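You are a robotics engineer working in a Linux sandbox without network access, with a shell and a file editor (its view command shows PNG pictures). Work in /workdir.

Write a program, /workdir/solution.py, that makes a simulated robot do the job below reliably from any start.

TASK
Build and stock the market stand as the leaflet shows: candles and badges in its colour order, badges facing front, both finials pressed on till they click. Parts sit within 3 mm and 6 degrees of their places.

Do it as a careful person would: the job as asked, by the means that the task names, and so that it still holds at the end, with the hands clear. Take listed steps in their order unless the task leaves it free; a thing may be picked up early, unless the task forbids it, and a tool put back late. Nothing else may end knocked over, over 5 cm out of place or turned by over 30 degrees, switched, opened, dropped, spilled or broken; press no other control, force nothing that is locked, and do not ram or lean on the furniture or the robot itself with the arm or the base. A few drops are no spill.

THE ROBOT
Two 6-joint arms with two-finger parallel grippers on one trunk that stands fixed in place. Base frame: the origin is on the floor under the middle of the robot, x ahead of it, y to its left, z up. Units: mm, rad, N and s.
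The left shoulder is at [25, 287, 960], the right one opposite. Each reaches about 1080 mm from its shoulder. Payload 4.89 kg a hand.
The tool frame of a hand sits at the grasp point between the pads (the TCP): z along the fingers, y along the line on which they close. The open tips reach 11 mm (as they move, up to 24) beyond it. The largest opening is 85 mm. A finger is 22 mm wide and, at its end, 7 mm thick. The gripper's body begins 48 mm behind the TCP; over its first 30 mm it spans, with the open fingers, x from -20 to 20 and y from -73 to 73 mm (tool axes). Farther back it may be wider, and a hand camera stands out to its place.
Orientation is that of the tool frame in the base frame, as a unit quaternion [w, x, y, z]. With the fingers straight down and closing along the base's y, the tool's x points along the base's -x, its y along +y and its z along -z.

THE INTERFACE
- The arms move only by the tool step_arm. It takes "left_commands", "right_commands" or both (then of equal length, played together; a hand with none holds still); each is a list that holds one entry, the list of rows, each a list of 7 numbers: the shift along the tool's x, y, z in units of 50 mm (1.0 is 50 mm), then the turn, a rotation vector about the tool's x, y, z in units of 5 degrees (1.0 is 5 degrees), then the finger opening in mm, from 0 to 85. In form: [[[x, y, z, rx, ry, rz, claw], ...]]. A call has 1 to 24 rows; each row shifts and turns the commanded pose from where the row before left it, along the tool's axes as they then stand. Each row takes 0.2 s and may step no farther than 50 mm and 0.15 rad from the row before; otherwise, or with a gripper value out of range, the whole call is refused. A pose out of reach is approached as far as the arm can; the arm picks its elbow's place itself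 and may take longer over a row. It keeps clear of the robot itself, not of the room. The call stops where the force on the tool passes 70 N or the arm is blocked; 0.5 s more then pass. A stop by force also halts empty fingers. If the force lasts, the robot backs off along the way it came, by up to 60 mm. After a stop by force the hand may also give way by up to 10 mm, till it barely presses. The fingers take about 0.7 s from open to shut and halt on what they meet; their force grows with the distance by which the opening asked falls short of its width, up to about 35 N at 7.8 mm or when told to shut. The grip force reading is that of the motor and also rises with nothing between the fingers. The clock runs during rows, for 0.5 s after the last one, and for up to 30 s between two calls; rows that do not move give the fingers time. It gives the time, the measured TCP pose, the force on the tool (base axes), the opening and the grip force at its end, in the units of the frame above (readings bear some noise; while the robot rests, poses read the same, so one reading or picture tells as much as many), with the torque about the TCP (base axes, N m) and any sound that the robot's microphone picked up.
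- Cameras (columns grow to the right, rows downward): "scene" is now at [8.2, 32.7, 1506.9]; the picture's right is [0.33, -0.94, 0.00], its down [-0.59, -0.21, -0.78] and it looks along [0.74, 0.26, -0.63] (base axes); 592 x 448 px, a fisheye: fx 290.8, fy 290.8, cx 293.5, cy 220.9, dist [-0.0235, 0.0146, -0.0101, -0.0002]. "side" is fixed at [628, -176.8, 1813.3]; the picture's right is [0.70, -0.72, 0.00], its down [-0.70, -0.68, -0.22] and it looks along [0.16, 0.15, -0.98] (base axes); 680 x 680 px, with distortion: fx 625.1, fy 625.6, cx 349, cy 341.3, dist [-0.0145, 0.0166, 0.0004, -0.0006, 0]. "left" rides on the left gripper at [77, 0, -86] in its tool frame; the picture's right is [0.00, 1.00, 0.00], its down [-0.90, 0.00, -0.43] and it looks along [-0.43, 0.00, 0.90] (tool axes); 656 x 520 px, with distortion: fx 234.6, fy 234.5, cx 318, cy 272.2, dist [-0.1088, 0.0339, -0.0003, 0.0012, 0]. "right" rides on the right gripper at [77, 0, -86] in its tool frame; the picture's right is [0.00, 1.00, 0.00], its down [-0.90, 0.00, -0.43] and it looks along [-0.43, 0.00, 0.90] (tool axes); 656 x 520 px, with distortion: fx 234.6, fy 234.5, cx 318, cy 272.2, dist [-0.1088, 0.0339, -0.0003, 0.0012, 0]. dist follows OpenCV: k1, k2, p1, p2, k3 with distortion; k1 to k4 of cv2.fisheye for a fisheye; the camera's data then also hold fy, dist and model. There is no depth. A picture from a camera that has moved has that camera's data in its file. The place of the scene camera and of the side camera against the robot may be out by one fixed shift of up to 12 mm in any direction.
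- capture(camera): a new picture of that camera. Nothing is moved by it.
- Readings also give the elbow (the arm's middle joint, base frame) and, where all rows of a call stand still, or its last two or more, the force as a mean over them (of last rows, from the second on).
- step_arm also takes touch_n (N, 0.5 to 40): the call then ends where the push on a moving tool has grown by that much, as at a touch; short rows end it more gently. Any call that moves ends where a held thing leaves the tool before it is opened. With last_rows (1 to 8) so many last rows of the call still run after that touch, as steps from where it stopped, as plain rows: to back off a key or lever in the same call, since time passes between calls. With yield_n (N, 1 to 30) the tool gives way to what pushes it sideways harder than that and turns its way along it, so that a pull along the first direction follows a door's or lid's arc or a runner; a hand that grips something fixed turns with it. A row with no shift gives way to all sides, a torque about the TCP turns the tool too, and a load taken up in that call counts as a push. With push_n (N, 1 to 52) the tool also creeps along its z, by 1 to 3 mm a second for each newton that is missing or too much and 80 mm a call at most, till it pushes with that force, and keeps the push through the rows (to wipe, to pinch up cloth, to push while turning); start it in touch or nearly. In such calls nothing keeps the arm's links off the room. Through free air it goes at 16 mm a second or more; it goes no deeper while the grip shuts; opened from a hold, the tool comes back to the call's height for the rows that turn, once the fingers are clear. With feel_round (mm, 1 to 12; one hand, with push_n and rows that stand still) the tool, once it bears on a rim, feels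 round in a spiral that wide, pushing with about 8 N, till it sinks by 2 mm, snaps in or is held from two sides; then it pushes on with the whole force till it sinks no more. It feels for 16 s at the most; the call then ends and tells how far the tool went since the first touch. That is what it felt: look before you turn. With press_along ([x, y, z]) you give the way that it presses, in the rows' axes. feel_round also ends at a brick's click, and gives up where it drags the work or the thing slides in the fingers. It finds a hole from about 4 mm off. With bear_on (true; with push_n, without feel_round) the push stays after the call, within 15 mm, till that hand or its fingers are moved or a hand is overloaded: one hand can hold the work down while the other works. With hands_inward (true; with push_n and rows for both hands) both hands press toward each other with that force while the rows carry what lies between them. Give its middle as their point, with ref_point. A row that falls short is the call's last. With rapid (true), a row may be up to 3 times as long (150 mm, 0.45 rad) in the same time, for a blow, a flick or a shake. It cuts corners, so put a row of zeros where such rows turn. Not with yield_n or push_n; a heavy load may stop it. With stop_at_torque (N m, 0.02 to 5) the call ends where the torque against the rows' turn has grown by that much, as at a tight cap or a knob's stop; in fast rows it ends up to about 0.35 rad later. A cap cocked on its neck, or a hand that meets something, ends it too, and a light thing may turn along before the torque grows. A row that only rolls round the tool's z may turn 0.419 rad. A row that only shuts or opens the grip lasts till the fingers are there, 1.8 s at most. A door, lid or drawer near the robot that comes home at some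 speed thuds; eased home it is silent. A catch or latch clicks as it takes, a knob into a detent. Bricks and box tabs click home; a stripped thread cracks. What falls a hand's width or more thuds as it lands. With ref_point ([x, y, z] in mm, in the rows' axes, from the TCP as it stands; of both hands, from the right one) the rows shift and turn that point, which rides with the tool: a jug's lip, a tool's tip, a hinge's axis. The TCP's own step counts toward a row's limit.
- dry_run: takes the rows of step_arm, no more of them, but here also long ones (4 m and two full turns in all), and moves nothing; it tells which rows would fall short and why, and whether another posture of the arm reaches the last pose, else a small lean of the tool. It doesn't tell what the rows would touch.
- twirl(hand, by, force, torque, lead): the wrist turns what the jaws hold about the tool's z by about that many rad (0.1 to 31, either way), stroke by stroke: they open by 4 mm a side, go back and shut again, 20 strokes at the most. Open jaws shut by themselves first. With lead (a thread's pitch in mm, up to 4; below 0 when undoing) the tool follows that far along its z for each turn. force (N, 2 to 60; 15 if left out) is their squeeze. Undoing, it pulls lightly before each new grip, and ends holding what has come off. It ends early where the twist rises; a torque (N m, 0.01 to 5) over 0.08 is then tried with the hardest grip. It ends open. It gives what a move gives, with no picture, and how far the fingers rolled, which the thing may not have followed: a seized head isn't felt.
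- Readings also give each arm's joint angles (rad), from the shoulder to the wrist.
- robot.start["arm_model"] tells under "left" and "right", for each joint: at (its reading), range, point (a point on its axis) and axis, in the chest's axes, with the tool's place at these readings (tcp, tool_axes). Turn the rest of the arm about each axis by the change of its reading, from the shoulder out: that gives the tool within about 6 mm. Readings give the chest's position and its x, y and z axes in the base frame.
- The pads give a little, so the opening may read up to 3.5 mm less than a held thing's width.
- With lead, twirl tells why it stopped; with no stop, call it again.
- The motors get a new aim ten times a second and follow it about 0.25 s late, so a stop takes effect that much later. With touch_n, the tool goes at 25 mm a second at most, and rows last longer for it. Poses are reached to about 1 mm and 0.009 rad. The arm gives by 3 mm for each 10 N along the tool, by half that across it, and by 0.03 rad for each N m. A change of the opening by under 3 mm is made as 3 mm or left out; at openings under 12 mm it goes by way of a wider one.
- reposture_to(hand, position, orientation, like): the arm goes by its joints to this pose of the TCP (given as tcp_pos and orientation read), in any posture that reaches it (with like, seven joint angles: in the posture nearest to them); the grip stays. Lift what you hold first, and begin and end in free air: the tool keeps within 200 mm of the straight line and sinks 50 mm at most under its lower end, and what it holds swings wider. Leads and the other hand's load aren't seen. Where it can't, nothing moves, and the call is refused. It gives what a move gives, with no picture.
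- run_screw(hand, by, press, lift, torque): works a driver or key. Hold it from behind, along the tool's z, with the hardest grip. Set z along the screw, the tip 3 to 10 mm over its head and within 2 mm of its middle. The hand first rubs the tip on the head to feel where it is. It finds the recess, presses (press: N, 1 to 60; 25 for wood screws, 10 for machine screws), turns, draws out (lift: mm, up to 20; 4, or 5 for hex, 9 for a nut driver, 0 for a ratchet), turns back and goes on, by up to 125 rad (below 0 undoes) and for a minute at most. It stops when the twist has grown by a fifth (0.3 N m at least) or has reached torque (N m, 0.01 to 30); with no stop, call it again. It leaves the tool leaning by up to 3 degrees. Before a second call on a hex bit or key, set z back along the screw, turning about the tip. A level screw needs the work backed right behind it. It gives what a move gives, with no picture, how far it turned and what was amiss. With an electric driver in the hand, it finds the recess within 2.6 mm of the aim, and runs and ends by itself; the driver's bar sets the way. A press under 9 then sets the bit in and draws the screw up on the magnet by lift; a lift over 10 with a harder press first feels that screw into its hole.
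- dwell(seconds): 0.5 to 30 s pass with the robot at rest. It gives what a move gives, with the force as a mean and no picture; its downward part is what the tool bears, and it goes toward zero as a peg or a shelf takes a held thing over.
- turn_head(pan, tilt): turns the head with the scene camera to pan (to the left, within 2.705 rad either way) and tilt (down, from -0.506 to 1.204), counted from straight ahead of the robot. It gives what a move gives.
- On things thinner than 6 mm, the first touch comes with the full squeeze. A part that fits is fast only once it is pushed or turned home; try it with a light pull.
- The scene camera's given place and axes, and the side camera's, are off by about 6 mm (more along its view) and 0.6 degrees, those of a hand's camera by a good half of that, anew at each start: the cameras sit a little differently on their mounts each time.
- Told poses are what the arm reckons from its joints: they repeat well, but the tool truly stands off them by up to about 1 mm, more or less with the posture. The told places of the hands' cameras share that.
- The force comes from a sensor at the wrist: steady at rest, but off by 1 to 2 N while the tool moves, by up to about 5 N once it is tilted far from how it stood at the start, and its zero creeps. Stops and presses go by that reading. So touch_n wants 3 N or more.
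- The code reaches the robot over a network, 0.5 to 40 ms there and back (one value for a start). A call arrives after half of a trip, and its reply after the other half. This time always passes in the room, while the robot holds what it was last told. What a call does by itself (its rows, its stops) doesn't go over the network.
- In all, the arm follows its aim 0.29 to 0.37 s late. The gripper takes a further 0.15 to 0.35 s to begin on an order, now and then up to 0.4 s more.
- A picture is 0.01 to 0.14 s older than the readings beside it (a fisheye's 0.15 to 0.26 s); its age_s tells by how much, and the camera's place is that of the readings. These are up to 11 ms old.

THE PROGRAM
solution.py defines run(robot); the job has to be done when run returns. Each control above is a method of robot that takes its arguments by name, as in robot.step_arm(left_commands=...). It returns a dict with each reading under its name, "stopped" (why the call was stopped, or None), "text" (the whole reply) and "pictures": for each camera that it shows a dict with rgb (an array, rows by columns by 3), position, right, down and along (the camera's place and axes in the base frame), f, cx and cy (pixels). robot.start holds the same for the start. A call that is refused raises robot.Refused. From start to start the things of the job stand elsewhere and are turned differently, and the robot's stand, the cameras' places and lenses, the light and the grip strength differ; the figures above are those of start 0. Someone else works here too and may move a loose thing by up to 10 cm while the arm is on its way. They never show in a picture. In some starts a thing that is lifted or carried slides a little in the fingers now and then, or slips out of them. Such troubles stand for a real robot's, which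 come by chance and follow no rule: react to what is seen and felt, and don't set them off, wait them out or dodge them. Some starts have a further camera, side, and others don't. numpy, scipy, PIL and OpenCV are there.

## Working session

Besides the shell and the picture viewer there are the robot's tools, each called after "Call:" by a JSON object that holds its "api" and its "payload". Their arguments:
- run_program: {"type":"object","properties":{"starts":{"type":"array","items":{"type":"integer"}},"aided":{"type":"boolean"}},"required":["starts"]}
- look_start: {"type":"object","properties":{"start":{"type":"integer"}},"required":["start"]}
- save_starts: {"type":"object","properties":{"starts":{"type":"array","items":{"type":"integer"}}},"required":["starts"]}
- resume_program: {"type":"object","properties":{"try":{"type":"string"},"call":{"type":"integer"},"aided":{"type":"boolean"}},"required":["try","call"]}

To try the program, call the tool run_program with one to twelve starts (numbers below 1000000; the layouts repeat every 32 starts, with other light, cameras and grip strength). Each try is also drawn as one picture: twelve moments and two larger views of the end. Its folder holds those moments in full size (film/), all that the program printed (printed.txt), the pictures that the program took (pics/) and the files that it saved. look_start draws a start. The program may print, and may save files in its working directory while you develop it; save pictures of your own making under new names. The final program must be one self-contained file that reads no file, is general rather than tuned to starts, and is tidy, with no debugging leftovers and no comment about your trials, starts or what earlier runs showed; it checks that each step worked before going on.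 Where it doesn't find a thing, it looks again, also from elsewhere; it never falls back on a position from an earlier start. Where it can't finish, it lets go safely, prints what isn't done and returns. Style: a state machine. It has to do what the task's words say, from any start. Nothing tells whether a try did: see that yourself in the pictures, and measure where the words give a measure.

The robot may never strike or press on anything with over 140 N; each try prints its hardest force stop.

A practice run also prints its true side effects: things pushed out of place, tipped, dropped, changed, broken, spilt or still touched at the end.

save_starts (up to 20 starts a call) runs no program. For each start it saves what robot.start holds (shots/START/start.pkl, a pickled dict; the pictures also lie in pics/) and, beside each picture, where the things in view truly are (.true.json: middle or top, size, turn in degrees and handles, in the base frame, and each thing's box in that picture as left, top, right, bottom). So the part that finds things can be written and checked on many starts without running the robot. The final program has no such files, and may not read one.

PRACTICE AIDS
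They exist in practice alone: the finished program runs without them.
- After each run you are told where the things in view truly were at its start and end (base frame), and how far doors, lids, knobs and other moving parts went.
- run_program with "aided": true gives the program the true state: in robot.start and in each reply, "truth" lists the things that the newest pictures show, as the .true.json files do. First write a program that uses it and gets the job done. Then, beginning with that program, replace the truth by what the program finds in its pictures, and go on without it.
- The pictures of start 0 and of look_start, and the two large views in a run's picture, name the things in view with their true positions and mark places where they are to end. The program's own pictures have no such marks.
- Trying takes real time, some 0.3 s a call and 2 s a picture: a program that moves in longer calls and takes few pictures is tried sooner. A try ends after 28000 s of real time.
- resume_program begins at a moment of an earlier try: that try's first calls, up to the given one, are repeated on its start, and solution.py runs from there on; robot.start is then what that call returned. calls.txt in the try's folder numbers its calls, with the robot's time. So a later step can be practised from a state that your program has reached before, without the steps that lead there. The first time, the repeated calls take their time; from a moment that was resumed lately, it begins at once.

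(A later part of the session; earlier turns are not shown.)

```bash
cd /workdir; cat src/g_job.py
```

```text
# ---------------------------------------------------------------------------
# The job
# ---------------------------------------------------------------------------

BADGE_COLOURS = ("orange", "green", "blue", "purple")
CANDLE_COLOURS = ("red", "yellow", "green", "purple")
BADGE_SPOTS = [(-101 + 12 * i, 58.5 - i, 0) for i in ROW]       # on the leaflet, in the picture of the finished stand
CANDLE_SPOTS = [(103.6 + 26.9 * i, 31, 0) for i in ROW]         # and in the one from above

# Poses to look over the table from: position, yaw and tilt.
TOURS = {
    "right": [((860, -290, 1000), 0, 0), ((880, -240, 980), 0, 20), ((900, -20, 950), 0, 45),
              ((870, 10, 1000), 0, 20), ((790, 10, 1000), 0, 0)],
    "left": [((800, 320, 1000), 0, 0), ((900, 320, 980), 0, 10)],
}
DETOURS = [(0, 0, 0), (-20, 40, 20), (20, -40, 10), (-50, 0, 40)]       # shifts of the tours for further looks
LOOK_HEIGHT = 920.0

MAX_SLIDES, MAX_MISHAPS = 7, 6


class Step:
    """A place on the base or the tray, the part that belongs there, and the steps whose parts carry it."""

    def __init__(self, kind, colour, root, place, supports=()):
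        self.kind, self.colour, self.root, self.place, self.supports = kind, colour, root, place, supports
        self.ledges = (TRAY_TOP - place[2, 3],) if root.kind == "tray" else HANDLING[kind].ledges
        self.depth = self.ledges[0]
        self.part, self.proud, self.clicked, self.presses = None, False, False, 0

    def __str__(self):
        return f"{self.colour} {self.kind}"

    def carrier(self):
        if not self.supports:
            return self.root
        return self.supports[0].part if len(self.supports) == 1 else self.supports[0].part.parent

    def seat(self):
        """Where the part has to go, as its supports really stand."""
        if not self.supports:
            return self.root.world() @ self.place
        x, y, z = self.place[:3, 3]
        first, last = self.supports[0], self.supports[-1]
        xs = (x - 50, x + 50) if first is last else (first.place[0, 3], last.place[0, 3])
        left, right = [carry(support.part.world() @ inverse(support.place), (at, y, z + self.depth))
                       for support, at in zip((first, last), xs)]
        yaw = np.degrees(np.arctan2(*(right - left)[1::-1]))
        return at_height(pose((left + right) / 2), TABLE_Z + z) @ turn(EZ, yaw)


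def leaflet_steps(base, badges, candles):
    sides = [Step("side", "brown", base, shift(x, 0, 8) @ turn(EZ, 90)) for x in (-125, 125)]
    lower = Step("candle shelf", "pink", base, shift(0, -30, 56), sides)
    upper = Step("badge shelf", "teal", base, shift(0, 30, 92), sides)
    posts = [Step("post", "amber", base, shift(x, 30, 93), [upper]) for x in (-100, 100)]
    sign = Step("sign", "cream", base, shift(0, 30, 174), posts)
    return (sides + [lower, upper]
            + [Step("badge", colour, base, shift(44 * i, 30, 95), [upper]) for colour, i in zip(badges, ROW)]
            + [Step("candle", colour, base, shift(54 * i, -30, 20), [lower]) for colour, i in zip(candles, ROW)]
            + posts + [sign] + [Step("finial", "red", base, shift(x, 30, 211), [sign]) for x in (-100, 100)])


class Job:
    """The state machine. Each state is a method that returns the next one; a Trouble leads to recover."""

    def __init__(self, robot):
        self.refused = robot.Refused
        self.hands = [Hand(robot, "left"), Hand(robot, "right")]
        self.left, self.right = self.hands
        self.things, self.parts, self.steps, self.views = [], [], [], []
        self.hand = self.base = self.tray = self.leaflet = self.tray_places = self.room_at = self.area = None
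        self.step = self.plan = self.goal = self.lost = None
        self.slides, self.mishaps, self.misses = 0, 0, []

    def run(self):
        state = self.survey
        while state:
            try:
                log("state", state.__name__, quiet=True)  #dev
                state = state()
            except (Trouble, self.refused) as trouble:
                print(f"{self.step or 'at the start'}: {trouble}")
                log("TROUBLE", state.__name__, trouble)  #dev
                state = None if state == self.give_up else self.recover

    # ----- moving -----

    def other_hand(self, hand):
        return self.right if hand is self.left else self.left

    def use(self, hand):
        """Park the other arm, so that this one has the table to itself."""
        if hand is not self.hand:
            self.park(self.other_hand(hand))
            self.hand = hand

    def park(self, hand):
        self.travel(hand, tool_pose((470, 460 * hand.sign, 1050)))

    def travel(self, hand, goal):
        for T in route(hand, goal, self.things):
            if (distance(T, hand.tool) > 1.5 or angle(T, hand.tool) > 1) and not hand.go(T, 32 if hand.load else 45):
                raise Trouble(f"the {hand.name} arm was stopped: {hand.stopped}")
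        if distance(goal, hand.tool) > 8:
            raise Trouble(f"the {hand.name} arm fell short")

    def withdraw(self):
        """Open the fingers and draw them off the part."""
        hand = self.hand
        hand.grip(self.plan.grip.opening)
        goal = hand.within_reach(pose(way_out(hand.tool) * (self.plan.clear + 10)) @ hand.tool)
        hand.glide((goal - hand.tool)[:3, 3], 15)

    def draw_out(self, height):
        """Raise the held part gently out of what it sits in. Where that comes along, set it back: False."""
        hand, start = self.hand, self.hand.tool
        pressed = hand.force[2] - hand.free_force[2]
        if pressed > 3:
            hand.rise(pressed / STIFFNESS)
        for aside in (1, -2, 2, -1):
            free = hand.rise(start[2, 3] + height - hand.tool[2, 3], 3.5, touch_n=4.5)
            log("draw", round(hand.tool[2, 3] - start[2, 3], 1), hand.force - hand.free_force, quiet=free)  #dev
            if hand.force[2] < hand.free_force[2] - 4.5:
                break
            if free:
                return True
            hand.glide(0.7 * aside * hand.tool[:3, 1])
        hand.glide((start - hand.tool)[:3, 3], 3.0, touch_n=10)
        return False

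    # ----- looking -----

    def look_from(self, hand, T):
        """A view from the pose T, or from as little over it as is safe."""
        self.use(hand)
        obstacles = obstacles_of([thing for thing in self.things if thing is not hand.load])
        tools = [hand.within_reach(shift(z=z) @ T) for z in range(0, 200, 15)]
        self.travel(hand, next((T for T in tools if is_clear(hand, T, obstacles)), tools[-1]))
        return hand.look()

    def tour(self, hand):
        detour = pose(DETOURS[self.mishaps % len(DETOURS)])
        return [self.look_from(hand, detour @ tool_pose(*stop)) for stop in TOURS[hand.name]]

    def circle(self, hand, thing, yaws, height):
        """Views of a thing, from this height or as little more as is safe, with the hand turned by each of the yaws."""
        views, sample = [], next(view for view in self.views if view.hand is hand)
        obstacles = obstacles_of([other for other in self.things if other is not hand.load])
        for yaw in yaws:
            for z in np.arange(height, 1130, 30):
                over = at_height(pose(thing.middle()), z) @ turn(EZ, yaw)
                tools = [hand.within_reach(over @ tool_pose((x, y, 0), 0, tilt))
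                         for x in (-40, 0, 40) for y in (-50, 0, 50) for tilt in (0, 20)]
                tools = [T for T in tools if hand.strain(T) < np.inf and is_clear(hand, T, obstacles)]
                if tools:
                    views.append(self.look_from(hand, max(tools, key=lambda T: sample.moved_to(T).coverage(thing))))
                    break
        return views

    def step_aside(self):
        """A view from beside where the hand is, which shows the face of what it has just let go."""
        hand, obstacles = self.hand, obstacles_of(self.things)
        tools = [hand.within_reach(shift(z=z) @ hand.tool @ shift(y=y)) for z in (0, 20, 40, 80) for y in (-50, 50)]
        return self.look_from(hand, next((T for T in tools if is_clear(hand, T, obstacles)), hand.tool))

    def find(self, kind, colour, views, z, yaws, spread, play=SETTLED):
        (score, T), = ColourMap(views).places(SHAPES[kind].marks, shift(z=z), yaws, 1)
        thing = Thing(kind, colour, T, play)
        fit(views, {thing: spread}, self.things, (12, 8, 4, 2))
        log("find", kind, round(score, 2), thing.pose[:3, 3], round(yaw_of(thing.pose), 1), round(lean_of(thing.pose), 1), round(agreement(views, [thing], self.things), 2))  #dev
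        if score < 0.4:
            raise Trouble(f"the {kind} is not to be seen")
        self.things.append(thing)
        return thing

    def find_again(self, root):
        """Look at the base or the tray from above, and find it also where it has been moved."""
        before = root.pose  #dev
        views = self.circle(self.hand, root, (0,), 980 + 25 * (self.mishaps % 3))
        if track(views, root, self.things) < 0.8:
            views += self.circle(self.hand, root, (-45, 45), 1020)
            seek_moved(views, root, self.things)
            if track(views, root, self.things) < 0.5:
                raise Trouble(f"the {root.kind} is not to be seen")
        log("again", root.kind, root.pose[:3, 3], round(yaw_of(root.pose), 1), tw(before, root.pose), len(views), round(agreement(views, [root], self.things), 2))  #dev

    def fill_tray(self, views):
        def add(kind, colour, T):
            part = Thing(kind, colour, T)
            part.seat(self.tray.pose @ T, self.tray)
            self.tray_places[part] = T
            self.parts.append(part)
            self.things.append(part)
            return part

        for x in (35, 90):
            add("side", "brown", shift(x, 70, 4) @ turn(EZ, 90))
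        for x in (-90, -30):
            add("post", "amber", shift(x, 115, 5))
        for kind, y, colours in (("badge", -120, BADGE_COLOURS), ("candle", -55, CANDLE_COLOURS)):
            row = [add(kind, None, shift(58 * i, y, 4)) for i in ROW]
            table = [[presence(views, Thing(kind, colour, part.world()), []) for colour in colours] for part in row]
            order, lead = best_order(np.array([table]), colours)
            log(kind, order, round(lead, 2))  #dev
            if lead < 0.1:
                raise Trouble(f"the {kind}s in the tray cannot be told apart")
            for part, colour in zip(row, order):
                part.colour = colour
        on_tray = ColourMap(views, self.things, around(self.tray.pose[:2, 3], 130))
        for score, T in on_tray.places(SHAPES["finial"].marks, shift(z=TABLE_Z + TRAY_TOP), [0], 2):
            log("finial", round(score, 2), (inverse(self.tray.pose) @ T)[:3, 3])  #dev
            finial = add("finial", "red", inverse(self.tray.pose) @ T)
            finial.home, finial.play = None, UPRIGHT
            del self.tray_places[finial]
            fit(views, {finial: finial.play}, self.things, (8, 4, 2))

    def spot(self):
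        """Look at the part that is to be taken, and bring its pose up to date."""
        part, view = self.plan.part, self.hand.look()
        before = part.world()  #dev
        agreed = track([view], part.lineage()[-1], self.things)
        log("spot", tw(before, part.world()), round(agreed, 2), edge_count([view], [part], self.things), round(presence([view], part, self.things), 2), quiet=agreed > 0.7 and distance(before, part.world()) < 2.5)  #dev
        if agreed < 0.5 or is_missing([view], part, self.things):
            raise Trouble(f"the {part.kind} is not where it was")
        self.hand.trust(view)

    def sight(self):
        """Look at the held part and at its seat, and bring both up to date."""
        hand, root, view = self.hand, self.step.root, self.hand.look()
        before = hand.load.pose, root.pose  #dev
        track_load([view], hand.load, self.things)
        agreed = track([view], root, self.things)
        log("sight part", tw(before[0], hand.load.pose), edge_count([view], [hand.load], self.things), "root", tw(before[1], root.pose)[[0, 1, 5]], round(agreed, 2))  #dev
        if agreed < 0.5:
            raise Trouble(f"the {root.kind} is not where it was")
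        hand.trust(view)
        return view

    # ----- states: getting ready -----

    def survey(self):
        """Find the base, the tray and the leaflet, and learn how the right hand's camera sits."""
        self.things, self.parts, self.tray_places = [], [], {}
        for hand in self.hands:
            hand.claw, hand.mount = 20.0, hand.told_mount
        self.views = views = self.tour(self.right)
        self.base = self.find("base", "wood", views, TABLE_Z, FULL_TURN, ON_TABLE)
        self.tray = self.find("tray", "wood", views, TABLE_Z, FULL_TURN, ON_TABLE)
        self.leaflet = self.find("leaflet", "cream", views[1:3], TABLE_Z, np.arange(-150, -30, 3.0), LEANING)
        views += self.circle(self.right, self.base, (-60, 75), 950)
        self.calibrate([self.base, self.tray])
        self.fill_tray(views)
        return self.survey_rack

    def calibrate(self, things):
        fit(self.views, dict.fromkeys(things, ON_TABLE), self.things, (10, 6, 3, 2, 2), calibrate=True)
        errors = [outline_errors([view], [thing], self.things) for view in self.views for thing in things]
        log("calibrate", self.base.pose[:3, 3], round(yaw_of(self.base.pose), 2), [round((e < 1.2).mean(), 2) for e in errors if len(e) > 200])  #dev
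        if any(np.percentile(each, 35) > 1.2 for each in errors if len(each) > 200):
            raise Trouble("the pictures do not agree with each other")

    def survey_rack(self):
        """Learn how the left hand's camera sits, and find the shelves and the sign."""
        views = self.tour(self.left)
        self.views = self.views + views
        views += self.circle(self.left, self.base, (0, -75, 60), 950)
        self.views += views[len(TOURS["left"]):]
        self.calibrate([self.base])
        for kind, colour in (("candle shelf", "pink"), ("badge shelf", "teal"), ("sign", "cream")):
            self.parts.append(self.find(kind, colour, views, RACK_Z, HALF_TURN, ON_RACK, LOOSE))
        colours = ColourMap(self.views, self.things)
        self.room_at, self.area = colours.room_around(self.base), colours.table_area()
        log("area", np.array(self.area).ravel())  #dev
        return self.read_leaflet

    def read_leaflet(self):
        (badges, sure_a), (candles, sure_b) = [
            max((read_row(view, self.leaflet, spots, colours) for view in self.views), key=lambda found: found[1])
            for spots, colours in ((BADGE_SPOTS, BADGE_COLOURS), (CANDLE_SPOTS, CANDLE_COLOURS))]
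        log("leads", round(sure_a, 2), round(sure_b, 2), badges, candles)  #dev
        if min(sure_a, sure_b) < 0.1:
            raise Trouble("the colours on the leaflet are not clear")
        print(f"The leaflet shows the badges {', '.join(badges)} and the candles {', '.join(candles)}.")
< truncated lines 285-396 >
...gers."""
        hand, other, part = self.hand, self.other_hand(self.hand), self.plan.part
        self.travel(hand, tool_pose((560, 20 * hand.sign, 1060)))
        views = [hand.look()]
        other.claw = 20.0
        self.travel(other, tool_pose((575, 140 * other.sign, 1055), 0, 0, -35 * other.sign))
        views.append(other.look())
        self.park(other)
        before = part.pose  #dev
        track_load(views, part, self.things)
        part.home = part.pose
        log("show", tw(before, part.pose), [edge_count([view], [part], self.things) for view in views], views[1].wobble[:3])  #dev
        return self.replan

    # ----- states: seating it -----

    def seated_tool(self, height):
        """The tool's pose with the held part this high over its seat."""
        return shift(z=height) @ self.step.seat() @ self.plan.seat_turn @ inverse(self.plan.part.pose)

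    def seat_axes(self):
        return self.step.seat() @ self.plan.seat_turn

    def offset(self):
        """The held part's position from its seat, in the axes that it will have there."""
        return (inverse(self.seat_axes()) @ self.plan.part.world())[:3, 3]

    def bring(self):
        """Carry the part over all that stands on the base, and see that the base is still there."""
        hand, step = self.hand, self.step
        low = step.depth + SAG
        high = top_of([thing for thing in self.things if step.root in thing.lineage()]) + SAG - step.seat()[2, 3]
        for height in (high, low) if high > low + 12 else (low,):
            self.travel(hand, hand.within_reach(self.seated_tool(height)))
            self.sight()
        self.misses = []
        return self.gauge

    def hover(self, aside, height):
        """Shift the held part to this place over its seat."""
        for _ in range(2):
            miss = (self.seat_axes() @ pose((*aside, height)) - self.plan.part.world())[:3, 3]
            if np.hypot(*miss[:2]) > 0.45 or abs(miss[2]) > 1.5:
                self.hand.glide(miss)

    def sink(self, force, floors, beyond=4.5):
        """Lower the held part till it bears with the force, or is held up when a little beyond one of the floors."""
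        hand = self.hand
        for floor in floors:
            now = self.offset()[2]
            heights = np.arange(floor - beyond, now - 0.5, 1.5)
            heights = np.r_[heights[heights < floor + 6], heights[heights >= floor + 6][::2]][::-1]
            if len(heights):
                hand.follow([shift(z=height - now) @ hand.tool for height in heights], touch_n=force)
                log("sink", force, self.offset(), "TOUCH" if hand.stopped else "", hand.force - hand.free_force, quiet=not hand.bears())  #dev
                if hand.bears():
                    break
        return self.offset()[2]

    def rest_on_rim(self):
        """Take the held part to be level and at the height of the rim of its seat."""
        part, tool = self.plan.part, self.hand.tool
        swing = np.cross(part.pose[:3, 2], tool[2, :3])[1]
        part.pose = pose(PAD_MIDDLE) @ pose(axes=spin(swing * EY)) @ pose(-PAD_MIDDLE) @ part.pose
        part.home = part.pose = inverse(tool) @ shift(z=self.step.depth - self.offset()[2]) @ part.world()

    def gauge(self):
        """Rest the part on the rim of its seat. That levels it and tells its height, so a look shows the rest."""
        hand, part, step = self.hand, self.plan.part, self.step
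        beside = HANDLING[part.kind].beside
        aside = pose(self.seat_axes()[:3, :2] @ (beside or (0, 0)))
        height = max(self.offset()[2], step.depth + 4) if beside else step.depth + 8
        while hand.strain(aside @ self.seated_tool(height)) == np.inf and height > step.depth + 8:
            height -= 4
        if not hand.go(aside @ self.seated_tool(height), touch_n=8):
            raise Trouble("the part met something")
        hand.free_force = hand.force
        if not beside or self.sink(8, (step.depth,), 8.0) < step.depth - 6:
            self.sight()
            return self.insert
        before = part.pose  #dev
        self.rest_on_rim()
        view = self.sight()
        self.rest_on_rim()
        fit([view], {part: part.play * (1, 1, 0.05, 1, 0.1, 1)}, self.things, (6, 3, 2))
        part.home = part.pose
        log("gauge", tw(before, part.pose), "off", tw(self.seat_axes(), part.world()), edge_count([view], [part], self.things))  #dev
        return self.insert

    def insert(self):
        """Lower the part into its seat; where it lands on a ledge, hop round till it goes on.

        A part that spans two supports and lands on one dips onto the other, which then goes along with the hops.
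        """
        hand, step, hop = self.hand, self.step, self.step.depth + 2.5
        hand.sounds = ""
        hand.rise(hop + 0.5 - self.offset()[2])
        if angle(hand.tool, self.seated_tool(0)) > 0.4:
            hand.go(pose(self.seat_axes()[:3, :2] @ likeliest_spot(self.misses)) @ self.seated_tool(hop + 0.5))
        dip = 5.0 if len(step.supports) > 1 else 1.5
        for _ in range(8 if len(step.supports) > 1 else 4):
            self.hover(likeliest_spot(self.misses), hop)
            height = self.sink(9, (*step.ledges, 0))
            if height < (6.5 if step.kind == "finial" else min(step.ledges) / 4):
                return self.settle
            self.misses.append(self.offset()[:2])
            ledge = min(step.ledges, key=lambda level: abs(level - height))
            if not ledge - dip < height < ledge + 1.5:
                break
            hop = min(ledge + 2.5, height + 4)
        if len(self.misses) >= 8 + 4 * self.mishaps or not self.draw_out(max(step.depth - height, 0) + 4 + 2 * dip):
            raise Trouble("the part does not go in")
        return self.gauge

    def settle(self):
        """Push a finial on as far as the fingers' hold allows."""
        if self.step.kind == "finial" and "snap" not in self.hand.sounds:
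            self.sink(16, (0,))
        self.step.clicked = "snap" in self.hand.sounds
        return self.release

    def release(self):
        part, step = self.plan.part, self.step
        step.proud = self.offset()[2] > 2.2
        self.hand.let_go()
        part.seat(step.seat(), step.carrier())
        step.part, step.presses = part, 0
        self.withdraw()
        return self.verify

    def lose(self, step, why):
        """Take it that a step's part is no longer in its seat."""
        self.lost, step.part = step.part, None
        self.lost.lay(self.lost.world())
        raise Trouble(why)

    def verify(self):
        """See that the part sits in its place; press it down where that is in doubt or where it has to click."""
        step, part, view = self.step, self.step.part, self.step_aside()
        if track([view], step.root, self.things) < 0.5:
            raise Trouble(f"the {step.root.kind} is not where it was")
        log("verify", tw(step.seat(), part.world()), edge_count([view], [part], self.things), round(presence([view], part, self.things, -1), 2))  #dev
        if is_missing([view], part, self.things):
            self.lose(step, "the part did not stay in its seat")
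        doubtful = step.proud or agreement([view], [part], self.things) < 0.5
        if step.presses < (2 if step.kind == "finial" and not step.clicked else 1 if doubtful else 0):
            return self.press_down
        if step.root is self.base:
            self.mishaps = 0
        return self.choose

    def press_down(self):
        """Press on top of the part with the shut fingers, which also tells how high it stands."""
        step = self.step
        step.presses += 1
        step.part.seat(step.seat(), step.carrier())
        hand, T = plan_press(step.part, self.hands, self.things)
        self.use(hand)
        hand.claw, hand.sounds = 0.0, ""
        self.travel(hand, hand.within_reach(shift(z=step.depth + 8) @ T))
        view = hand.look()
        track([view], step.root, self.things)
        hand.trust(view)
        T = plan_press(step.part, [hand], self.things)[1]
        if hand.go(shift(z=5) @ T, 3.0, touch_n=4):
            hand.rise(-10, 1.5, touch_n=4)
        log("on top", hand.name, tool_angles(T), (hand.tool - T)[:3, 3], hand.force)  #dev
        for force in (28, 40, 52) if step.kind == "finial" else (10,):
            if "snap" not in hand.sounds and hand.tool[2, 3] > T[2, 3] - 4:
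                hand.press(force)
                log("press", force, (hand.tool - T)[:3, 3], hand.force)  #dev
        height = hand.tool[2, 3] - T[2, 3]
        hand.rise(30, 10)
        hand.grip(30.0)
        step.clicked |= "snap" in hand.sounds
        if abs(height) > 3.5 and not step.clicked:
            self.lose(step, "the part does not sit right")
        step.proud = False
        return self.verify

    # ----- states: putting things right, and ending -----

    def recover(self):
        """Draw the hand clear, look where things are now, and go on from there."""
        hand, plan, step = self.hand, self.plan, self.step
        self.mishaps += 1
        if self.mishaps > MAX_MISHAPS:
            return self.give_up
        if not self.steps:
            return self.survey
        if hand.load and self.goal is not None:
            return self.set_down
        if hand.load:
            sunk = step.depth + 9 - self.offset()[2]
            if sunk > 2 and np.hypot(*self.offset()[:2]) < 10 and not self.draw_out(sunk):
                return self.release
            self.find_again(step.root)
            return self.show
        if plan and hand is plan.hand and distance(hand.tool, self.grip_pose()) < plan.clear:
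            self.withdraw()
        if plan and plan.part is not self.base and not step.part:
            self.lost = plan.part
        self.find_again(self.base)
        if self.lost:
            return self.search
        if step and step.part:
            return self.verify
        return self.choose if self.steps[0].part else self.make_room

    def replan(self):
        """Go on with the held part. Where its seat has got out of reach, put it into the tray or onto the table."""
        hand, part = self.hand, self.plan.part
        handling, obstacles = HANDLING[part.kind], obstacles_of([thing for thing in self.things if thing is not part])
        for step in [self.step] + self.stopovers(part):
            tools, strains = handling.strains(hand, step.seat(), inverse(part.pose))
            cost, i = roomiest(hand, tools, strains, self.plan.grip.width + 4, obstacles)
            if cost < np.inf:
                self.step, self.plan.seat_turn = step, handling.turns[i]
                return self.bring
        if not self.find_resting_place():
            raise Trouble("the seat is out of reach")
        return self.set_down

    def find_resting_place(self):
        """Make a free place on the table the goal for the held part, if the hand reaches one."""
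        hand, part = self.hand, self.hand.load
        stance = pose(axes=spin(np.cross(hand.tool[:3, 2], -EZ)) @ part.world()[:3, :3])
        rests = resting_poses(part, [stance], part.middle(), self.things, self.room_at)
        self.goal = next((T for T in rests if hand.strain(T @ inverse(part.pose)) < np.inf), None)
        self.plan.seat_turn = np.eye(4)
        return self.goal is not None

    def set_down(self):
        """Lay the held part on the table at the goal."""
        hand = self.hand
        T = self.goal @ self.plan.seat_turn @ inverse(hand.load.pose)
        self.travel(hand, hand.within_reach(shift(z=SAG) @ T))
        if hand.go(shift(z=4) @ T, 3.5, touch_n=5):
            hand.rise(-8, 1.5, touch_n=5)
        self.lost = hand.load
        hand.let_go()
        self.withdraw()
        return self.search

    def views_round(self, part, height):
        hand = self.left if part.middle()[1] > 60 else self.right
        hand.claw = 20.0
        return self.circle(hand, part, (0, -65, 65), height)

    def search(self):
        """Look for a part that is not where it was taken to be: round its old place, then all over the table."""
        part, step, self.plan, self.goal = self.lost, self.step, None, None
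        if distance(part.world(), self.tray.pose) < 260:
            self.use(self.right)
            self.find_again(self.tray)
        views = self.views_round(part, 960)
        track(views, part, self.things)
        log("search", part.middle(), round(presence(views, part, self.things), 2), edge_count(views, [part], self.things))  #dev
        if presence(views, part, self.things) < 0.7 or agreement(views, [part], self.things) < 0.7:
            if not seek_part(views, part, self.things, self.area):
                views = self.tour(self.left) + self.tour(self.right)
                if not seek_part(views, part, self.things, self.area):
                    raise Trouble("the part is not to be seen")
            if not seek_part(views + self.views_round(part, 880), part, self.things, around(part.middle(), 60)):
                raise Trouble("the part is not where it seemed to be")
            log("found", part.middle(), part.world()[:3, 2], part.world()[:3, 1])  #dev
        self.lost = None
        if part in self.tray_places and is_at(part, self.tray.pose @ self.tray_places[part]):
            part.seat(self.tray.pose @ self.tray_places[part], self.tray)
        elif is_at(part, step.seat()):
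            part.seat(step.seat(), step.carrier())
            step.part, step.proud, step.presses = part, True, 0
            return self.verify
        return self.choose if self.steps[0].part or not part.parent else self.make_room

    def inspect(self):
        """Look the finished stand over; a part that is no longer in its place is fetched again."""
        views = self.circle(self.hand, self.base, (0, -60, 60), 1000)
        if track(views, self.base, self.things) < 0.5:
            raise Trouble("the stand is not where it was")
        log("inspect", [(round(float(presence(views, s.part, self.things)), 1), round(agreement(views, [s.part], self.things), 1)) for s in self.steps])  #dev
        for self.step in self.steps:
            if is_missing(views, self.step.part, self.things):
                self.lose(self.step, "the part is no longer in its seat")
        self.step = None
        return self.finish

    def finish(self):
        for hand in self.hands:
            self.park(hand)
        loose = [str(step) for step in self.steps if step.kind == "finial" and not step.clicked]
        print(f"Not done: no click was heard from {len(loose)} finial(s)." if loose else "The stand is built and stocked.")

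    def give_up(self):
        """Say what is left, lay down what is held, and draw the arms back."""
        print("Not done:", ", ".join(str(step) for step in self.steps if not step.part) or "the last check")
        if self.hand and self.hand.load and self.find_resting_place():
            self.set_down()
        for hand in self.hands:
            self.park(hand)


def run(robot):
    Job(robot).run()
```

```bash
cd /workdir; sed -n 280,400p src/g_job.py
```

```text
            for spots, colours in ((BADGE_SPOTS, BADGE_COLOURS), (CANDLE_SPOTS, CANDLE_COLOURS))]
        log("leads", round(sure_a, 2), round(sure_b, 2), badges, candles)  #dev
        if min(sure_a, sure_b) < 0.1:
            raise Trouble("the colours on the leaflet are not clear")
        print(f"The leaflet shows the badges {', '.join(badges)} and the candles {', '.join(candles)}.")
        self.steps, self.mishaps = leaflet_steps(self.base, badges, candles), 0
        return self.make_room

    def parts_for(self, step):
        return [part for part in self.parts
                if (part.kind, part.colour) == (step.kind, step.colour) and self.base not in part.lineage()]

    def make_room(self):
        """Draw the bare base to where the arms reach all its places, if they do so badly where it lies."""
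        demands = [(self.parts_for(step)[0], step.place) for step in self.steps
                   if step.kind in ("side", "badge", "finial") and abs(step.place[0, 3]) > 50]
        found = self.slides < MAX_SLIDES and plan_slide(self.base, demands, self.hands, self.things, self.room_at)
        if not found:
            return self.choose
        self.plan, self.goal = found
        log("slide to", self.goal[:3, 3], round(yaw_of(self.goal)), self.plan.hand.name, round(self.plan.cost, 1))  #dev
        return self.approach

    def slide(self):
        hand, base = self.hand, self.base
        grip = inverse(base.pose) @ hand.tool
        hand.follow([T @ grip for T in slide_path(base.pose, self.goal)[1:]], touch_n=25)
        log("slid", hand.stopped, hand.force, hand.opening, twist_between(self.goal @ grip, hand.tool)[:3])  #dev
        drawn = hand.tool @ inverse(grip)
        base.pose = shift(*drawn[:2, 3], TABLE_Z) @ turn(EZ, yaw_of(drawn))
        self.slides += 1
        self.withdraw()
        self.find_again(base)
        return self.make_room

    # ----- states: taking a part -----

    def stopovers(self, part):
        """Steps that put a part into one of the tray's free places for its kind, either way round."""
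        return [Step(part.kind, part.colour, self.tray, place @ turn(EZ, yaw))
                for other, place in self.tray_places.items() if other.kind == part.kind and other.parent is not self.tray
                for yaw in ((0, 180) if part.kind in ("side", "badge") else (0,))]

    def best_plan(self, parts, steps):
        """The cheapest plan that brings one of the parts to the seat of one of the steps, with that step."""
        plans = [(plan_move(part, part.world(), step.seat(), self.hands, self.things), step)
                 for part in parts for step in steps]
        return min(((plan, step) for plan, step in plans if plan), key=lambda one: one[0].cost, default=(None, self.step))

    def choose(self):
        """Plan the next step. A fallen part may have to go by way of the tray, or be laid down afresh."""
        self.step = step = next((step for step in self.steps if not step.part), None)
        self.plan = self.goal = None
        if not step:
            return self.inspect
        self.plan, _ = self.best_plan(self.parts_for(step), [step])
        part = next((part for part in self.parts_for(step) if not part.parent), None)
        if part and not self.plan:
            stopovers = [other for other in self.stopovers(part)
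                         if plan_move(part, other.seat(), step.seat(), self.hands, self.things)]
            self.plan, self.step = self.best_plan([part], stopovers)
        if part and not self.plan:
            goals = [step.seat()] + [other.seat() for other in stopovers]
            self.plan, self.goal = plan_turn_over(part, goals, self.hands, self.things, self.room_at)
        if not self.plan:
            self.lost = part
            raise Trouble("no grip reaches both the part and its place")
        log("==", str(self.step), self.plan.hand.name, tool_angles(self.plan.grip.pose).round(), round(self.plan.cost, 1), self.step.root.kind if self.goal is None else self.goal[:3, 3])  #dev
        return self.approach

    def grip_pose(self, short=0.0):
        """The tool's pose for the grip, or that far short of it. A part in a seat is taken as the seat has it."""
        part = self.plan.part
        T = (part.world() if part.home is None else part.parent.world() @ part.home) @ self.plan.pick_turn
        return pose(way_out(T @ self.plan.grip.pose) * short) @ T @ self.plan.grip.pose

    def approach(self):
        hand, over = self.plan.hand, self.grip_pose(self.plan.clear)
        self.use(hand)
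        hand.claw = self.plan.grip.opening
        self.travel(hand, hand.within_reach(at_height(over, max(LOOK_HEIGHT, over[2, 3]))))
        self.spot()
        return self.descend

    def descend(self):
        hand = self.hand
        if not (hand.go(self.grip_pose(self.plan.clear), 25) and hand.go(self.grip_pose(6), touch_n=6)):
            raise Trouble("the fingers met something")
        self.spot()
        hand.free_force = hand.force
        hand.go(self.grip_pose(3), touch_n=4)
        hand.glide((self.grip_pose() - hand.tool)[:3, 3], 2.0, touch_n=4)
        log("at grip", twist_between(self.grip_pose(), hand.tool)[:3], hand.stopped, hand.force, quiet=not hand.stopped)  #dev
        return self.grasp

    def grasp(self):
        hand, plan = self.hand, self.plan
        held, before = inverse(hand.tool) @ plan.part.world() @ plan.pick_turn, hand.force
        hand.grip(0.0)
        log("grasp", hand.opening, hand.force - before, twist_between(inverse(plan.grip.pose), held)[:3])  #dev
        if not -4 < hand.opening - plan.grip.width < 2:
            raise Trouble("the fingers did not close on the part")
        if plan.part is self.base:
            return self.slide
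        hand.take(plan.part, plan.grip.squared(held))
        return self.lift

    def lift(self):
        if not self.draw_out(18):
            self.hand.let_go()
            raise Trouble("the part does not come free")
        if self.goal is not None:
            return self.set_down
        return self.bring if self.plan.grip in HANDLING[self.plan.part.kind].grips else self.show

    def show(self):
        """Hold the part up before the other hand's camera, which sees from the side how it lies in the fingers."""
        hand, other, part = self.hand, self.other_hand(self.hand), self.plan.part
        self.travel(hand, tool_pose((560, 20 * hand.sign, 1060)))
        views = [hand.look()]
        other.claw = 20.0
```

```bash
cd /workdir; cat src/f_plan.py
```

```text
# ---------------------------------------------------------------------------
# Planning: clearance, grips and routes
# ---------------------------------------------------------------------------

FAR = 30.0                      # wider gaps count as this wide
TILTS = (-20, -10, 0, 8, 16, 24, 32, 40, 48)
PAD_WIDTH = 22.0
SAG = 30.0                      # how far a part may slide down in the fingers unseen


def box_set(solids):
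    """Middles, axes and half sizes, in the base frame, of all the boxes of some solids."""
    return (np.vstack([carry(T, boxes[:, :3]) for T, boxes in solids]),
            np.vstack([np.broadcast_to(T[:3, :3].T, (len(boxes), 3, 3)) for T, boxes in solids]),
            np.vstack([boxes[:, 3:] for _, boxes in solids]))


def obstacles_of(things, table=True):
    return box_set([TABLE] * table + [thing.solid() for thing in things])


def gaps(solids, obstacles):
    """For each box of the obstacles, the gap to the nearest box of the solids; below 0 where they overlap."""
    (middle_a, axes_a, half_a), (middle_b, axes_b, half_b) = box_set(solids), obstacles
    apart = middle_b[None] - middle_a[:, None]
    outside = np.maximum(np.abs(np.einsum("jkl,ijl->ijk", axes_b, apart)) - half_b, 0)
    i, j = np.nonzero(np.linalg.norm(outside, axis=2) - np.linalg.norm(half_a, axis=1)[:, None] < FAR)
    crossed = np.cross(axes_a[i][:, :, None], axes_b[j][:, None]).reshape(-1, 9, 3)
    ways = unit(np.concatenate([axes_a[i], axes_b[j], crossed + 1e-6 * EZ], 1))
    room = (np.abs(ways @ apart[i, j, :, None]) - np.abs(ways @ axes_a[i].transpose(0, 2, 1)) @ half_a[i, :, None]
            - np.abs(ways @ axes_b[j].transpose(0, 2, 1)) @ half_b[j, :, None])
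    result = np.full(len(middle_b), FAR)
    np.minimum.at(result, j, room.max((1, 2), initial=-np.inf))
    return result


class Grip:
    """The tool's pose in a part's axes, the width between the pads, and what speaks against it."""

    def __init__(self, T, width, cost, slack):
        self.pose, self.width, self.opening, self.cost = T, width, width + slack, cost

    def squared(self, held):
        """A part's pose in the tool once the pads have squared and centred it."""
        swing = pose(axes=spin(np.cross(held[:3, :3] @ self.pose[:3, 1], EY)))
        square = pose(PAD_MIDDLE) @ swing @ pose(-PAD_MIDDLE) @ held
        return shift(y=-(square @ self.pose)[1, 3]) @ square


class Handling:
    """How a kind of part is held and seated.

    A hold is a pose in the part's axes, at the lowest height of the finger tips, with the height
    over it where the pads should bear, and a cost. The part looks the same after each of its
    turns. It may land on ledges at some heights over its seat; the first is the rim, on which
    it rests squarely when shifted by beside. The hand is clear of it once it has risen by clear.
    """

    def __init__(self, kind, holds, width, turns, ledges, beside, clear, slack=9.0, tilts=TILTS):
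        self.kind, self.ledges, self.beside, self.clear = kind, ledges, beside, clear
        self.turns = np.array([turn(EZ, 360.0 * i / turns) for i in range(turns)])
        self.grips, body = [], box_set([(np.eye(4), SHAPES[kind].boxes)])
        for (hold, bearing, cost), tilt, flip in itertools.product(holds, tilts, (0, 180) if turns == 1 else (0,)):
            T = hold @ turn(EZ, flip) @ self.over_hold(width, bearing, tilt)
            if gaps([(T, HAND_BODY)], body).min() > 3:
                self.grips.append(Grip(T, width, cost + ((tilt - 8) / (24 if tilt > 8 else 18)) ** 2, slack))

    @staticmethod
    def over_hold(width, bearing, tilt):
        """The tool's pose over a hold, with the pads' lowest corner level with it and their middle over it."""
        t, tip = np.radians(max(abs(tilt), 0.01)), finger_reach(width)
        behind = bearing * np.tan(t)
        ahead = min(bearing / np.tan(t), PAD_WIDTH / np.cos(t) - behind)
        along = (behind - ahead) / 2 - tip * np.sin(t) + PAD_WIDTH / 2 * np.cos(t)
        return tool_pose((np.sign(tilt) * along, 0, tip * np.cos(t) + PAD_WIDTH / 2 * np.sin(t)), 0, tilt)

    def grips_at(self, T):
        """The grips on a part at the pose T: the usual ones where it stands upright, else pinches from above."""
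        if lean_of(T) < 6:
            return self.grips
        grips, up, body = [], T[2, :3], box_set([(np.eye(4), SHAPES[self.kind].boxes)])
        for point, axis, width, bearings, cost in PINCHES[self.kind]:
            over = unit(up - (up @ axis) * axis)
            hold = pose(point, np.c_[np.cross(axis, over), axis, over])
            for bearing, tilt, flip in itertools.product(bearings, range(-72, 49, 8), (0, 180) if abs(up @ axis) < 0.7 else ()):
                tool = hold @ shift(z=-bearing) @ turn(EZ, flip) @ self.over_hold(width, bearing, tilt)
                if gaps([(tool, np.vstack([finger_boxes(width + 2), HAND_BODY]))], body).min() > 0.3:
                    grips.append(Grip(tool, width, cost + 4 / bearing + (tilt / 60) ** 2, 12.0))
        return grips

    def strains(self, hand, T, grip):
        """The tool's poses for a grip on each turn of a part at T, and their strain there and on the way up."""
        tools = T @ self.turns @ grip
        return tools, np.maximum(hand.strain(tools), hand.strain(shift(z=self.clear) @ tools))


def holds_along(floor, bearing):
    return [(shift(x, 0, floor), bearing, (x / 45) ** 2) for x in (0, -25, 25, -50, 50, -75, 75)]


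HANDLING = {handling.kind: handling for handling in (
    Handling("base", [(shift(x, 0, 14.5) @ turn(EZ, 90), 2.5, 0) for x in (-140, 140)], 20, 1, (), None, 25,
             slack=3.0, tilts=(0,)),
    Handling("side", [(shift(10, 0, 42), 15, 0), (shift(30, 0, 56), 15, 0.8), (shift(-24, 0, 22), 15, 1.2)],
             9, 1, (12,), (0, 5.5), 66),
    Handling("candle shelf", holds_along(1.5, 6), 54, 2, (16,), (5, 0), 35),
    Handling("badge shelf", holds_along(1.5, 6), 54, 2, (16,), (5, 0), 35),
    Handling("badge", [(shift(0, -2, 21), 9, 0)], 6, 1, (9,), (0, 3.5), 45),
    Handling("candle", [(shift(z=55), 12, 0)], 22, 24, (48,), (0, 4.5), 60),
    Handling("post", [(shift(z=60), 13, 0), (shift(z=68), 9, 0.5)], 14, 24, (11,), (0, 4.5), 72),
    Handling("sign", holds_along(14, 11), 16, 2, (46, 37), (0, 4.5), 58),
    Handling("finial", [(shift(z=2.5), 5.5, 0)], 20, 24, (9,), None, 30),
)}


# Where a fallen part can be pinched: point, closing line, width, heights of the point over the finger tips, cost.
PINCHES = {
    "side": [((10, 0, 57), EY, 9, (15,), 0), ((30, 0, 71), EY, 9, (15, 8), 0), ((-30, 0, 42), EY, 9, (15,), 0.5),
             ((30, 0, 70), EX, 60, (3, 8), 0), ((30, 0, 93), EX, 26, (3, 6), 1), ((-30, 0, 57), EX, 26, (3, 6), 2)],
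    "candle shelf": [((x, 0, 6), EY, 54, (4.5, 2.5), abs(x) / 45) for x in (0, -40, 40)],
    "badge shelf": [((x, 0, 6), EY, 54, (4.5, 2.5), abs(x) / 45) for x in (0, -40, 40)],
    "badge": [((0, -2, 30), EY, 6, (8,), 0), ((0, 0, 34), EX, 36, (3.5,), 3)]
             + [((0, -3, 28.5), spin(a * EY) @ EX, 26, (1.5,), 1) for a in np.radians(range(0, 180, 30))],
    "candle": [((0, 0, z), EY, 22, (9, 5), 0) for z in (68, 62)],
    "post": [((0, 0, z), EY, 14, (5.5, 3.5), 0) for z in (72, 55)],
    "sign": [((x, 0, 22), EY, 16, (10, 5), abs(x) / 45) for x in (0, -40, 40)]
            + [((x, 0, 18), EZ, 36, (6.5,), abs(x) / 45) for x in (0, -40, 40)],
    "finial": [((0, 0, 8), EY, 20, (7, 4), 0), ((0, 0, 9.75), EZ, 19.5, (6, 3), 1)],
}


def crowding(hand, tool, opening, obstacles):
    """A cost for what stands near the hand at a pose; endless where it would touch."""
    gap = gaps(hand.solids(tool, opening), obstacles)
    return ((np.maximum(8 - gap, 0) / 5) ** 2).sum() if gap.min() > 0.5 else np.inf


def roomiest(hand, tools, costs, opening, obstacles):
    """The cost and the index of the best of some tool poses, with their crowding counted in."""
    best = (np.inf, 0)
    for i in np.argsort(costs):
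        if costs[i] >= best[0]:
            break
        best = min(best, (costs[i] + crowding(hand, tools[i], opening, obstacles), i))
    return best


class Plan:
    """Which hand takes a part with which grip, and with which of its turns it takes and seats it."""

    def __init__(self, cost, part, hand, grip, pick_turn=np.eye(4), seat_turn=np.eye(4)):
        self.cost, self.part, self.hand, self.grip = cost, part, hand, grip
        self.pick_turn, self.seat_turn, self.clear = pick_turn, seat_turn, HANDLING[part.kind].clear


def plan_move(part, start, seat, hands, things):
    """The best plan that brings a part from the pose start to the pose seat, or None."""
    handling, options, best = HANDLING[part.kind], [], None
    grips = handling.grips_at(start)
    poses = np.array([grip.pose for grip in grips]).reshape(-1, 1, 4, 4)
    for hand in hands:
        ends = [handling.strains(hand, T, poses) for T in (start, seat)]
        least = np.array([grip.cost for grip in grips]) + sum(strains.min(1) for _, strains in ends)
        options += [(least[i], hand, grips[i], [(tools[i], strains[i]) for tools, strains in ends])
                    for i in np.nonzero(np.isfinite(least))[0]]
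    obstacles = obstacles_of([thing for thing in things if thing is not part])
    for least, hand, grip, ends in sorted(options, key=lambda option: option[0]):
        if least >= (best.cost if best else np.inf):
            break
        cost_a, a = roomiest(hand, *ends[0], grip.opening, obstacles)
        cost_b, b = roomiest(hand, *ends[1], grip.opening, obstacles) if cost_a < np.inf else (np.inf, 0)
        if grip.cost + cost_a + cost_b < (best.cost if best else np.inf):
            best = Plan(grip.cost + cost_a + cost_b, part, hand, grip, handling.turns[a], handling.turns[b])
    return best


def resting_poses(part, stances, near, things, room_at):
    """Poses for laying a part on the free table in one of the stances, the nearest places first."""
    spots = level_grid((660, 900), (-500, 501), 40.0, TABLE_Z).reshape(-1, 3)
    obstacles, taken = obstacles_of([thing for thing in things if thing is not part], table=False), []
    for spot in spots[np.argsort(np.linalg.norm(spots - near, axis=1))]:
        if room_at(spot) < 40 or any(np.linalg.norm(spot - other) < 100 for other in taken):
            continue
        for stance in stances:
            corners = carry(stance, part.shape.corners)
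            T = pose(spot - (*carry(stance, part.shape.middle)[:2], corners[:, 2].min())) @ stance
            if room_at(carry(T, part.shape.corners)).min() > 15 and gaps([(T, part.shape.boxes)], obstacles).min() > 25:
                taken.append(spot)
                yield T


def plan_turn_over(part, seats, hands, things, room_at):
    """A plan and a goal for laying a fallen part down afresh, so that it can be taken to one of the seats."""
    flat, rolled = (turn(EX, -90), turn(EX, 90)), (turn(EY, 90),)
    lying = rolled if part.shape.rounds else flat if part.kind in ("side", "badge") else (np.eye(4),)
    stances = [turn(EZ, yaw) @ stance for yaw in range(0, 360, 30) for stance in lying]
    for goal in itertools.islice(resting_poses(part, stances, (720, 0, TABLE_Z), things, room_at), 90):
        plan = plan_move(part, part.world(), goal, hands, things)
        if plan and any(plan_move(part, goal, seat, hands, things) for seat in seats):
            return plan, goal
    return None, None


def plan_press(part, hands, things):
    """The hand and the pose with which the shut fingers rest on top of a part."""
    boxes = part.shape.boxes
    top = max(boxes[:, :3] + boxes[:, 3:] * EZ, key=lambda point: point[2])
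    yaws, tilts = np.array(list(itertools.product(range(-180, 180, 15), range(0, 40, 5)))).T
    tools = np.array([tool_pose(carry(part.world(), top), yaw, tilt) @ shift(z=-finger_reach(0))
                      for yaw, tilt in zip(yaws, tilts)])
    obstacles = obstacles_of([thing for thing in things if thing is not part])
    options = [(*roomiest(hand, tools, hand.strain(shift(z=12) @ tools) + (tilts / 6) ** 2, 0, obstacles), hand)
               for hand in hands]
    cost, i, hand = min(options, key=lambda option: option[0])
    if cost == np.inf:
        raise Trouble("no hand reaches the top of the part")
    return hand, tools[i]


def effort(bases, demands, hands, things):
    """For each of some poses of the base, what it costs to bring the demanded parts to their places on it."""
    total = np.zeros(len(bases))
    for part, place in demands:
        handling, least = HANDLING[part.kind], np.full(len(bases), 8.0)
        obstacles = obstacles_of([thing for thing in things if thing is not part])
        for hand, grip in itertools.product(hands, handling.grips):
            pick = roomiest(hand, *handling.strains(hand, part.world(), grip.pose), grip.opening, obstacles)[0]
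            if np.isfinite(pick):
                seat = handling.strains(hand, (bases @ place)[:, None], grip.pose)[1].min(1)
                least = np.minimum(least, grip.cost + pick + seat)
        total += least + least ** 2 / 3
    return total


def slide_path(A, B):
    """Poses of a thing that slides on the table from A to B."""
    change = (yaw_of(B) - yaw_of(A) + 180) % 360 - 180
    steps = np.linspace(0, 1, 2 + int(distance(A, B) / 10 + abs(change) / 3))
    return np.array([pose(s * (B[:3, 3] - A[:3, 3])) @ A @ turn(EZ, s * change) for s in steps])


def wrench_on(path, end):
    """How hard the table's friction twists the grip at x = end along a slide, as a share of the most it can."""
    spread = 140.0              # of the friction round the middle of the base
    x, y, _, _, _, yaw = np.array([twist_between(A, B) for A, B in zip(path, path[1:])]).T
    twist = np.abs(spread ** 2 * yaw - end * y) / np.sqrt(x ** 2 + y ** 2 + (spread * yaw) ** 2 + 1e-9)
    return twist.max() / np.hypot(spread, end)


def plan_slide(base, demands, hands, things, room_at):
    """A plan and a goal for drawing the base to where the work is easiest; None where it is best left."""
    here, handling = base.world(), HANDLING["base"]
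    rim = np.c_[base.shape.rows[:, :3], np.ones(len(base.shape.rows))][::3]

    def room(poses):
        return room_at((poses @ rim.T).transpose(0, 2, 1)).min(1)

    moves = np.array(list(itertools.product(range(-240, 41, 20), range(-140, 141, 20), range(-120, 121, 10))), float)
    goals = np.array([shift(x, y) @ here @ turn(EZ, yaw) for x, y, yaw in moves])
    moves, goals = moves[room(goals) > 6], goals[room(goals) > 6]
    efforts = effort(np.r_[[here], goals], demands, hands, things)
    best, least = None, efforts[0]
    costs = (efforts[1:] + np.maximum(24 - room(goals), 0) / 12
             + 4.0 + np.hypot(*moves[:, :2].T) / 120 + np.abs(moves[:, 2]) / 50)
    obstacles = obstacles_of([thing for thing in things if base not in thing.lineage()])
    for i in np.argsort(costs):
        if costs[i] >= least:
            break
        path = slide_path(here, goals[i])
        squeeze = (np.maximum(4 - room(path).min(), 0) / 8) ** 2
        wrench = {end: 5 * wrench_on(path, 140 * end) ** 4 for end in (-1, 1)}
        for hand, grip in itertools.product(hands, handling.grips):
            cost = grip.cost + costs[i] + squeeze + wrench[np.sign(grip.pose[0, 3])]
            cost += handling.strains(hand, path[:, None], grip.pose)[1].max()
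            if cost < least:
                cost += max(crowding(hand, T @ grip.pose, grip.opening, obstacles) for T in path[::2])
                if cost < least:
                    best, least = (Plan(cost, base, hand, grip), goals[i]), cost
    return best


def is_clear(hand, T, obstacles):
    """Whether the hand and its load keep well clear of the obstacles with the tool at T."""
    load = [(shift(z=-sag) @ T @ hand.load.pose, hand.load.shape.boxes) for sag in (0, SAG - 17) if hand.load]
    return gaps(hand.solids(T, max(hand.opening, hand.claw)) + load, obstacles).min() > 16


def route(hand, goal, things):
    """Poses up, across and down to the goal, as low as keeps the hand and its load well clear."""
    obstacles = obstacles_of([thing for thing in things if thing is not hand.load])
    for z in np.arange(max(hand.tool[2, 3], goal[2, 3]), 1200, 15):
        up, over = hand.within_reach(at_height(hand.tool, z)), hand.within_reach(at_height(goal, z))
        if all(is_clear(hand, T, obstacles) for T in [over, up] + hand.line(up, over, 15)):
            return up, over, goal
    raise Trouble("there is no free way for the hand")


def is_at(part, T):
    return distance(T, part.world()) < 3 and min(angle(T @ other, part.world()) for other in HANDLING[part.kind].turns) < 9


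def top_of(things):
    return max(carry(thing.world(), thing.shape.corners)[:, 2].max() for thing in things)


def likeliest_spot(misses):
    """Where to try a part next, as an offset from where its seat seems to be, after it missed at these.

    The camera is less sure along its line of sight, which is x, than across it.
    """
    spots = level_grid((-4, 4.1), (-4, 4.1), 0.25, 0.0)[..., :2]
    far = (spots ** 2 * (0.65, 1.3)).sum(-1)
    belief = np.exp(-far / 1.3) + 0.08 * np.exp(-far / 6.0)
    for miss in misses:
        belief *= 1 - 0.9 * np.exp(-(((spots - miss) ** 2).sum(-1) / 0.5) ** 2)
    return spots.reshape(-1, 2)[cv2.GaussianBlur(belief, (0, 0), 2.0).argmax()]
```

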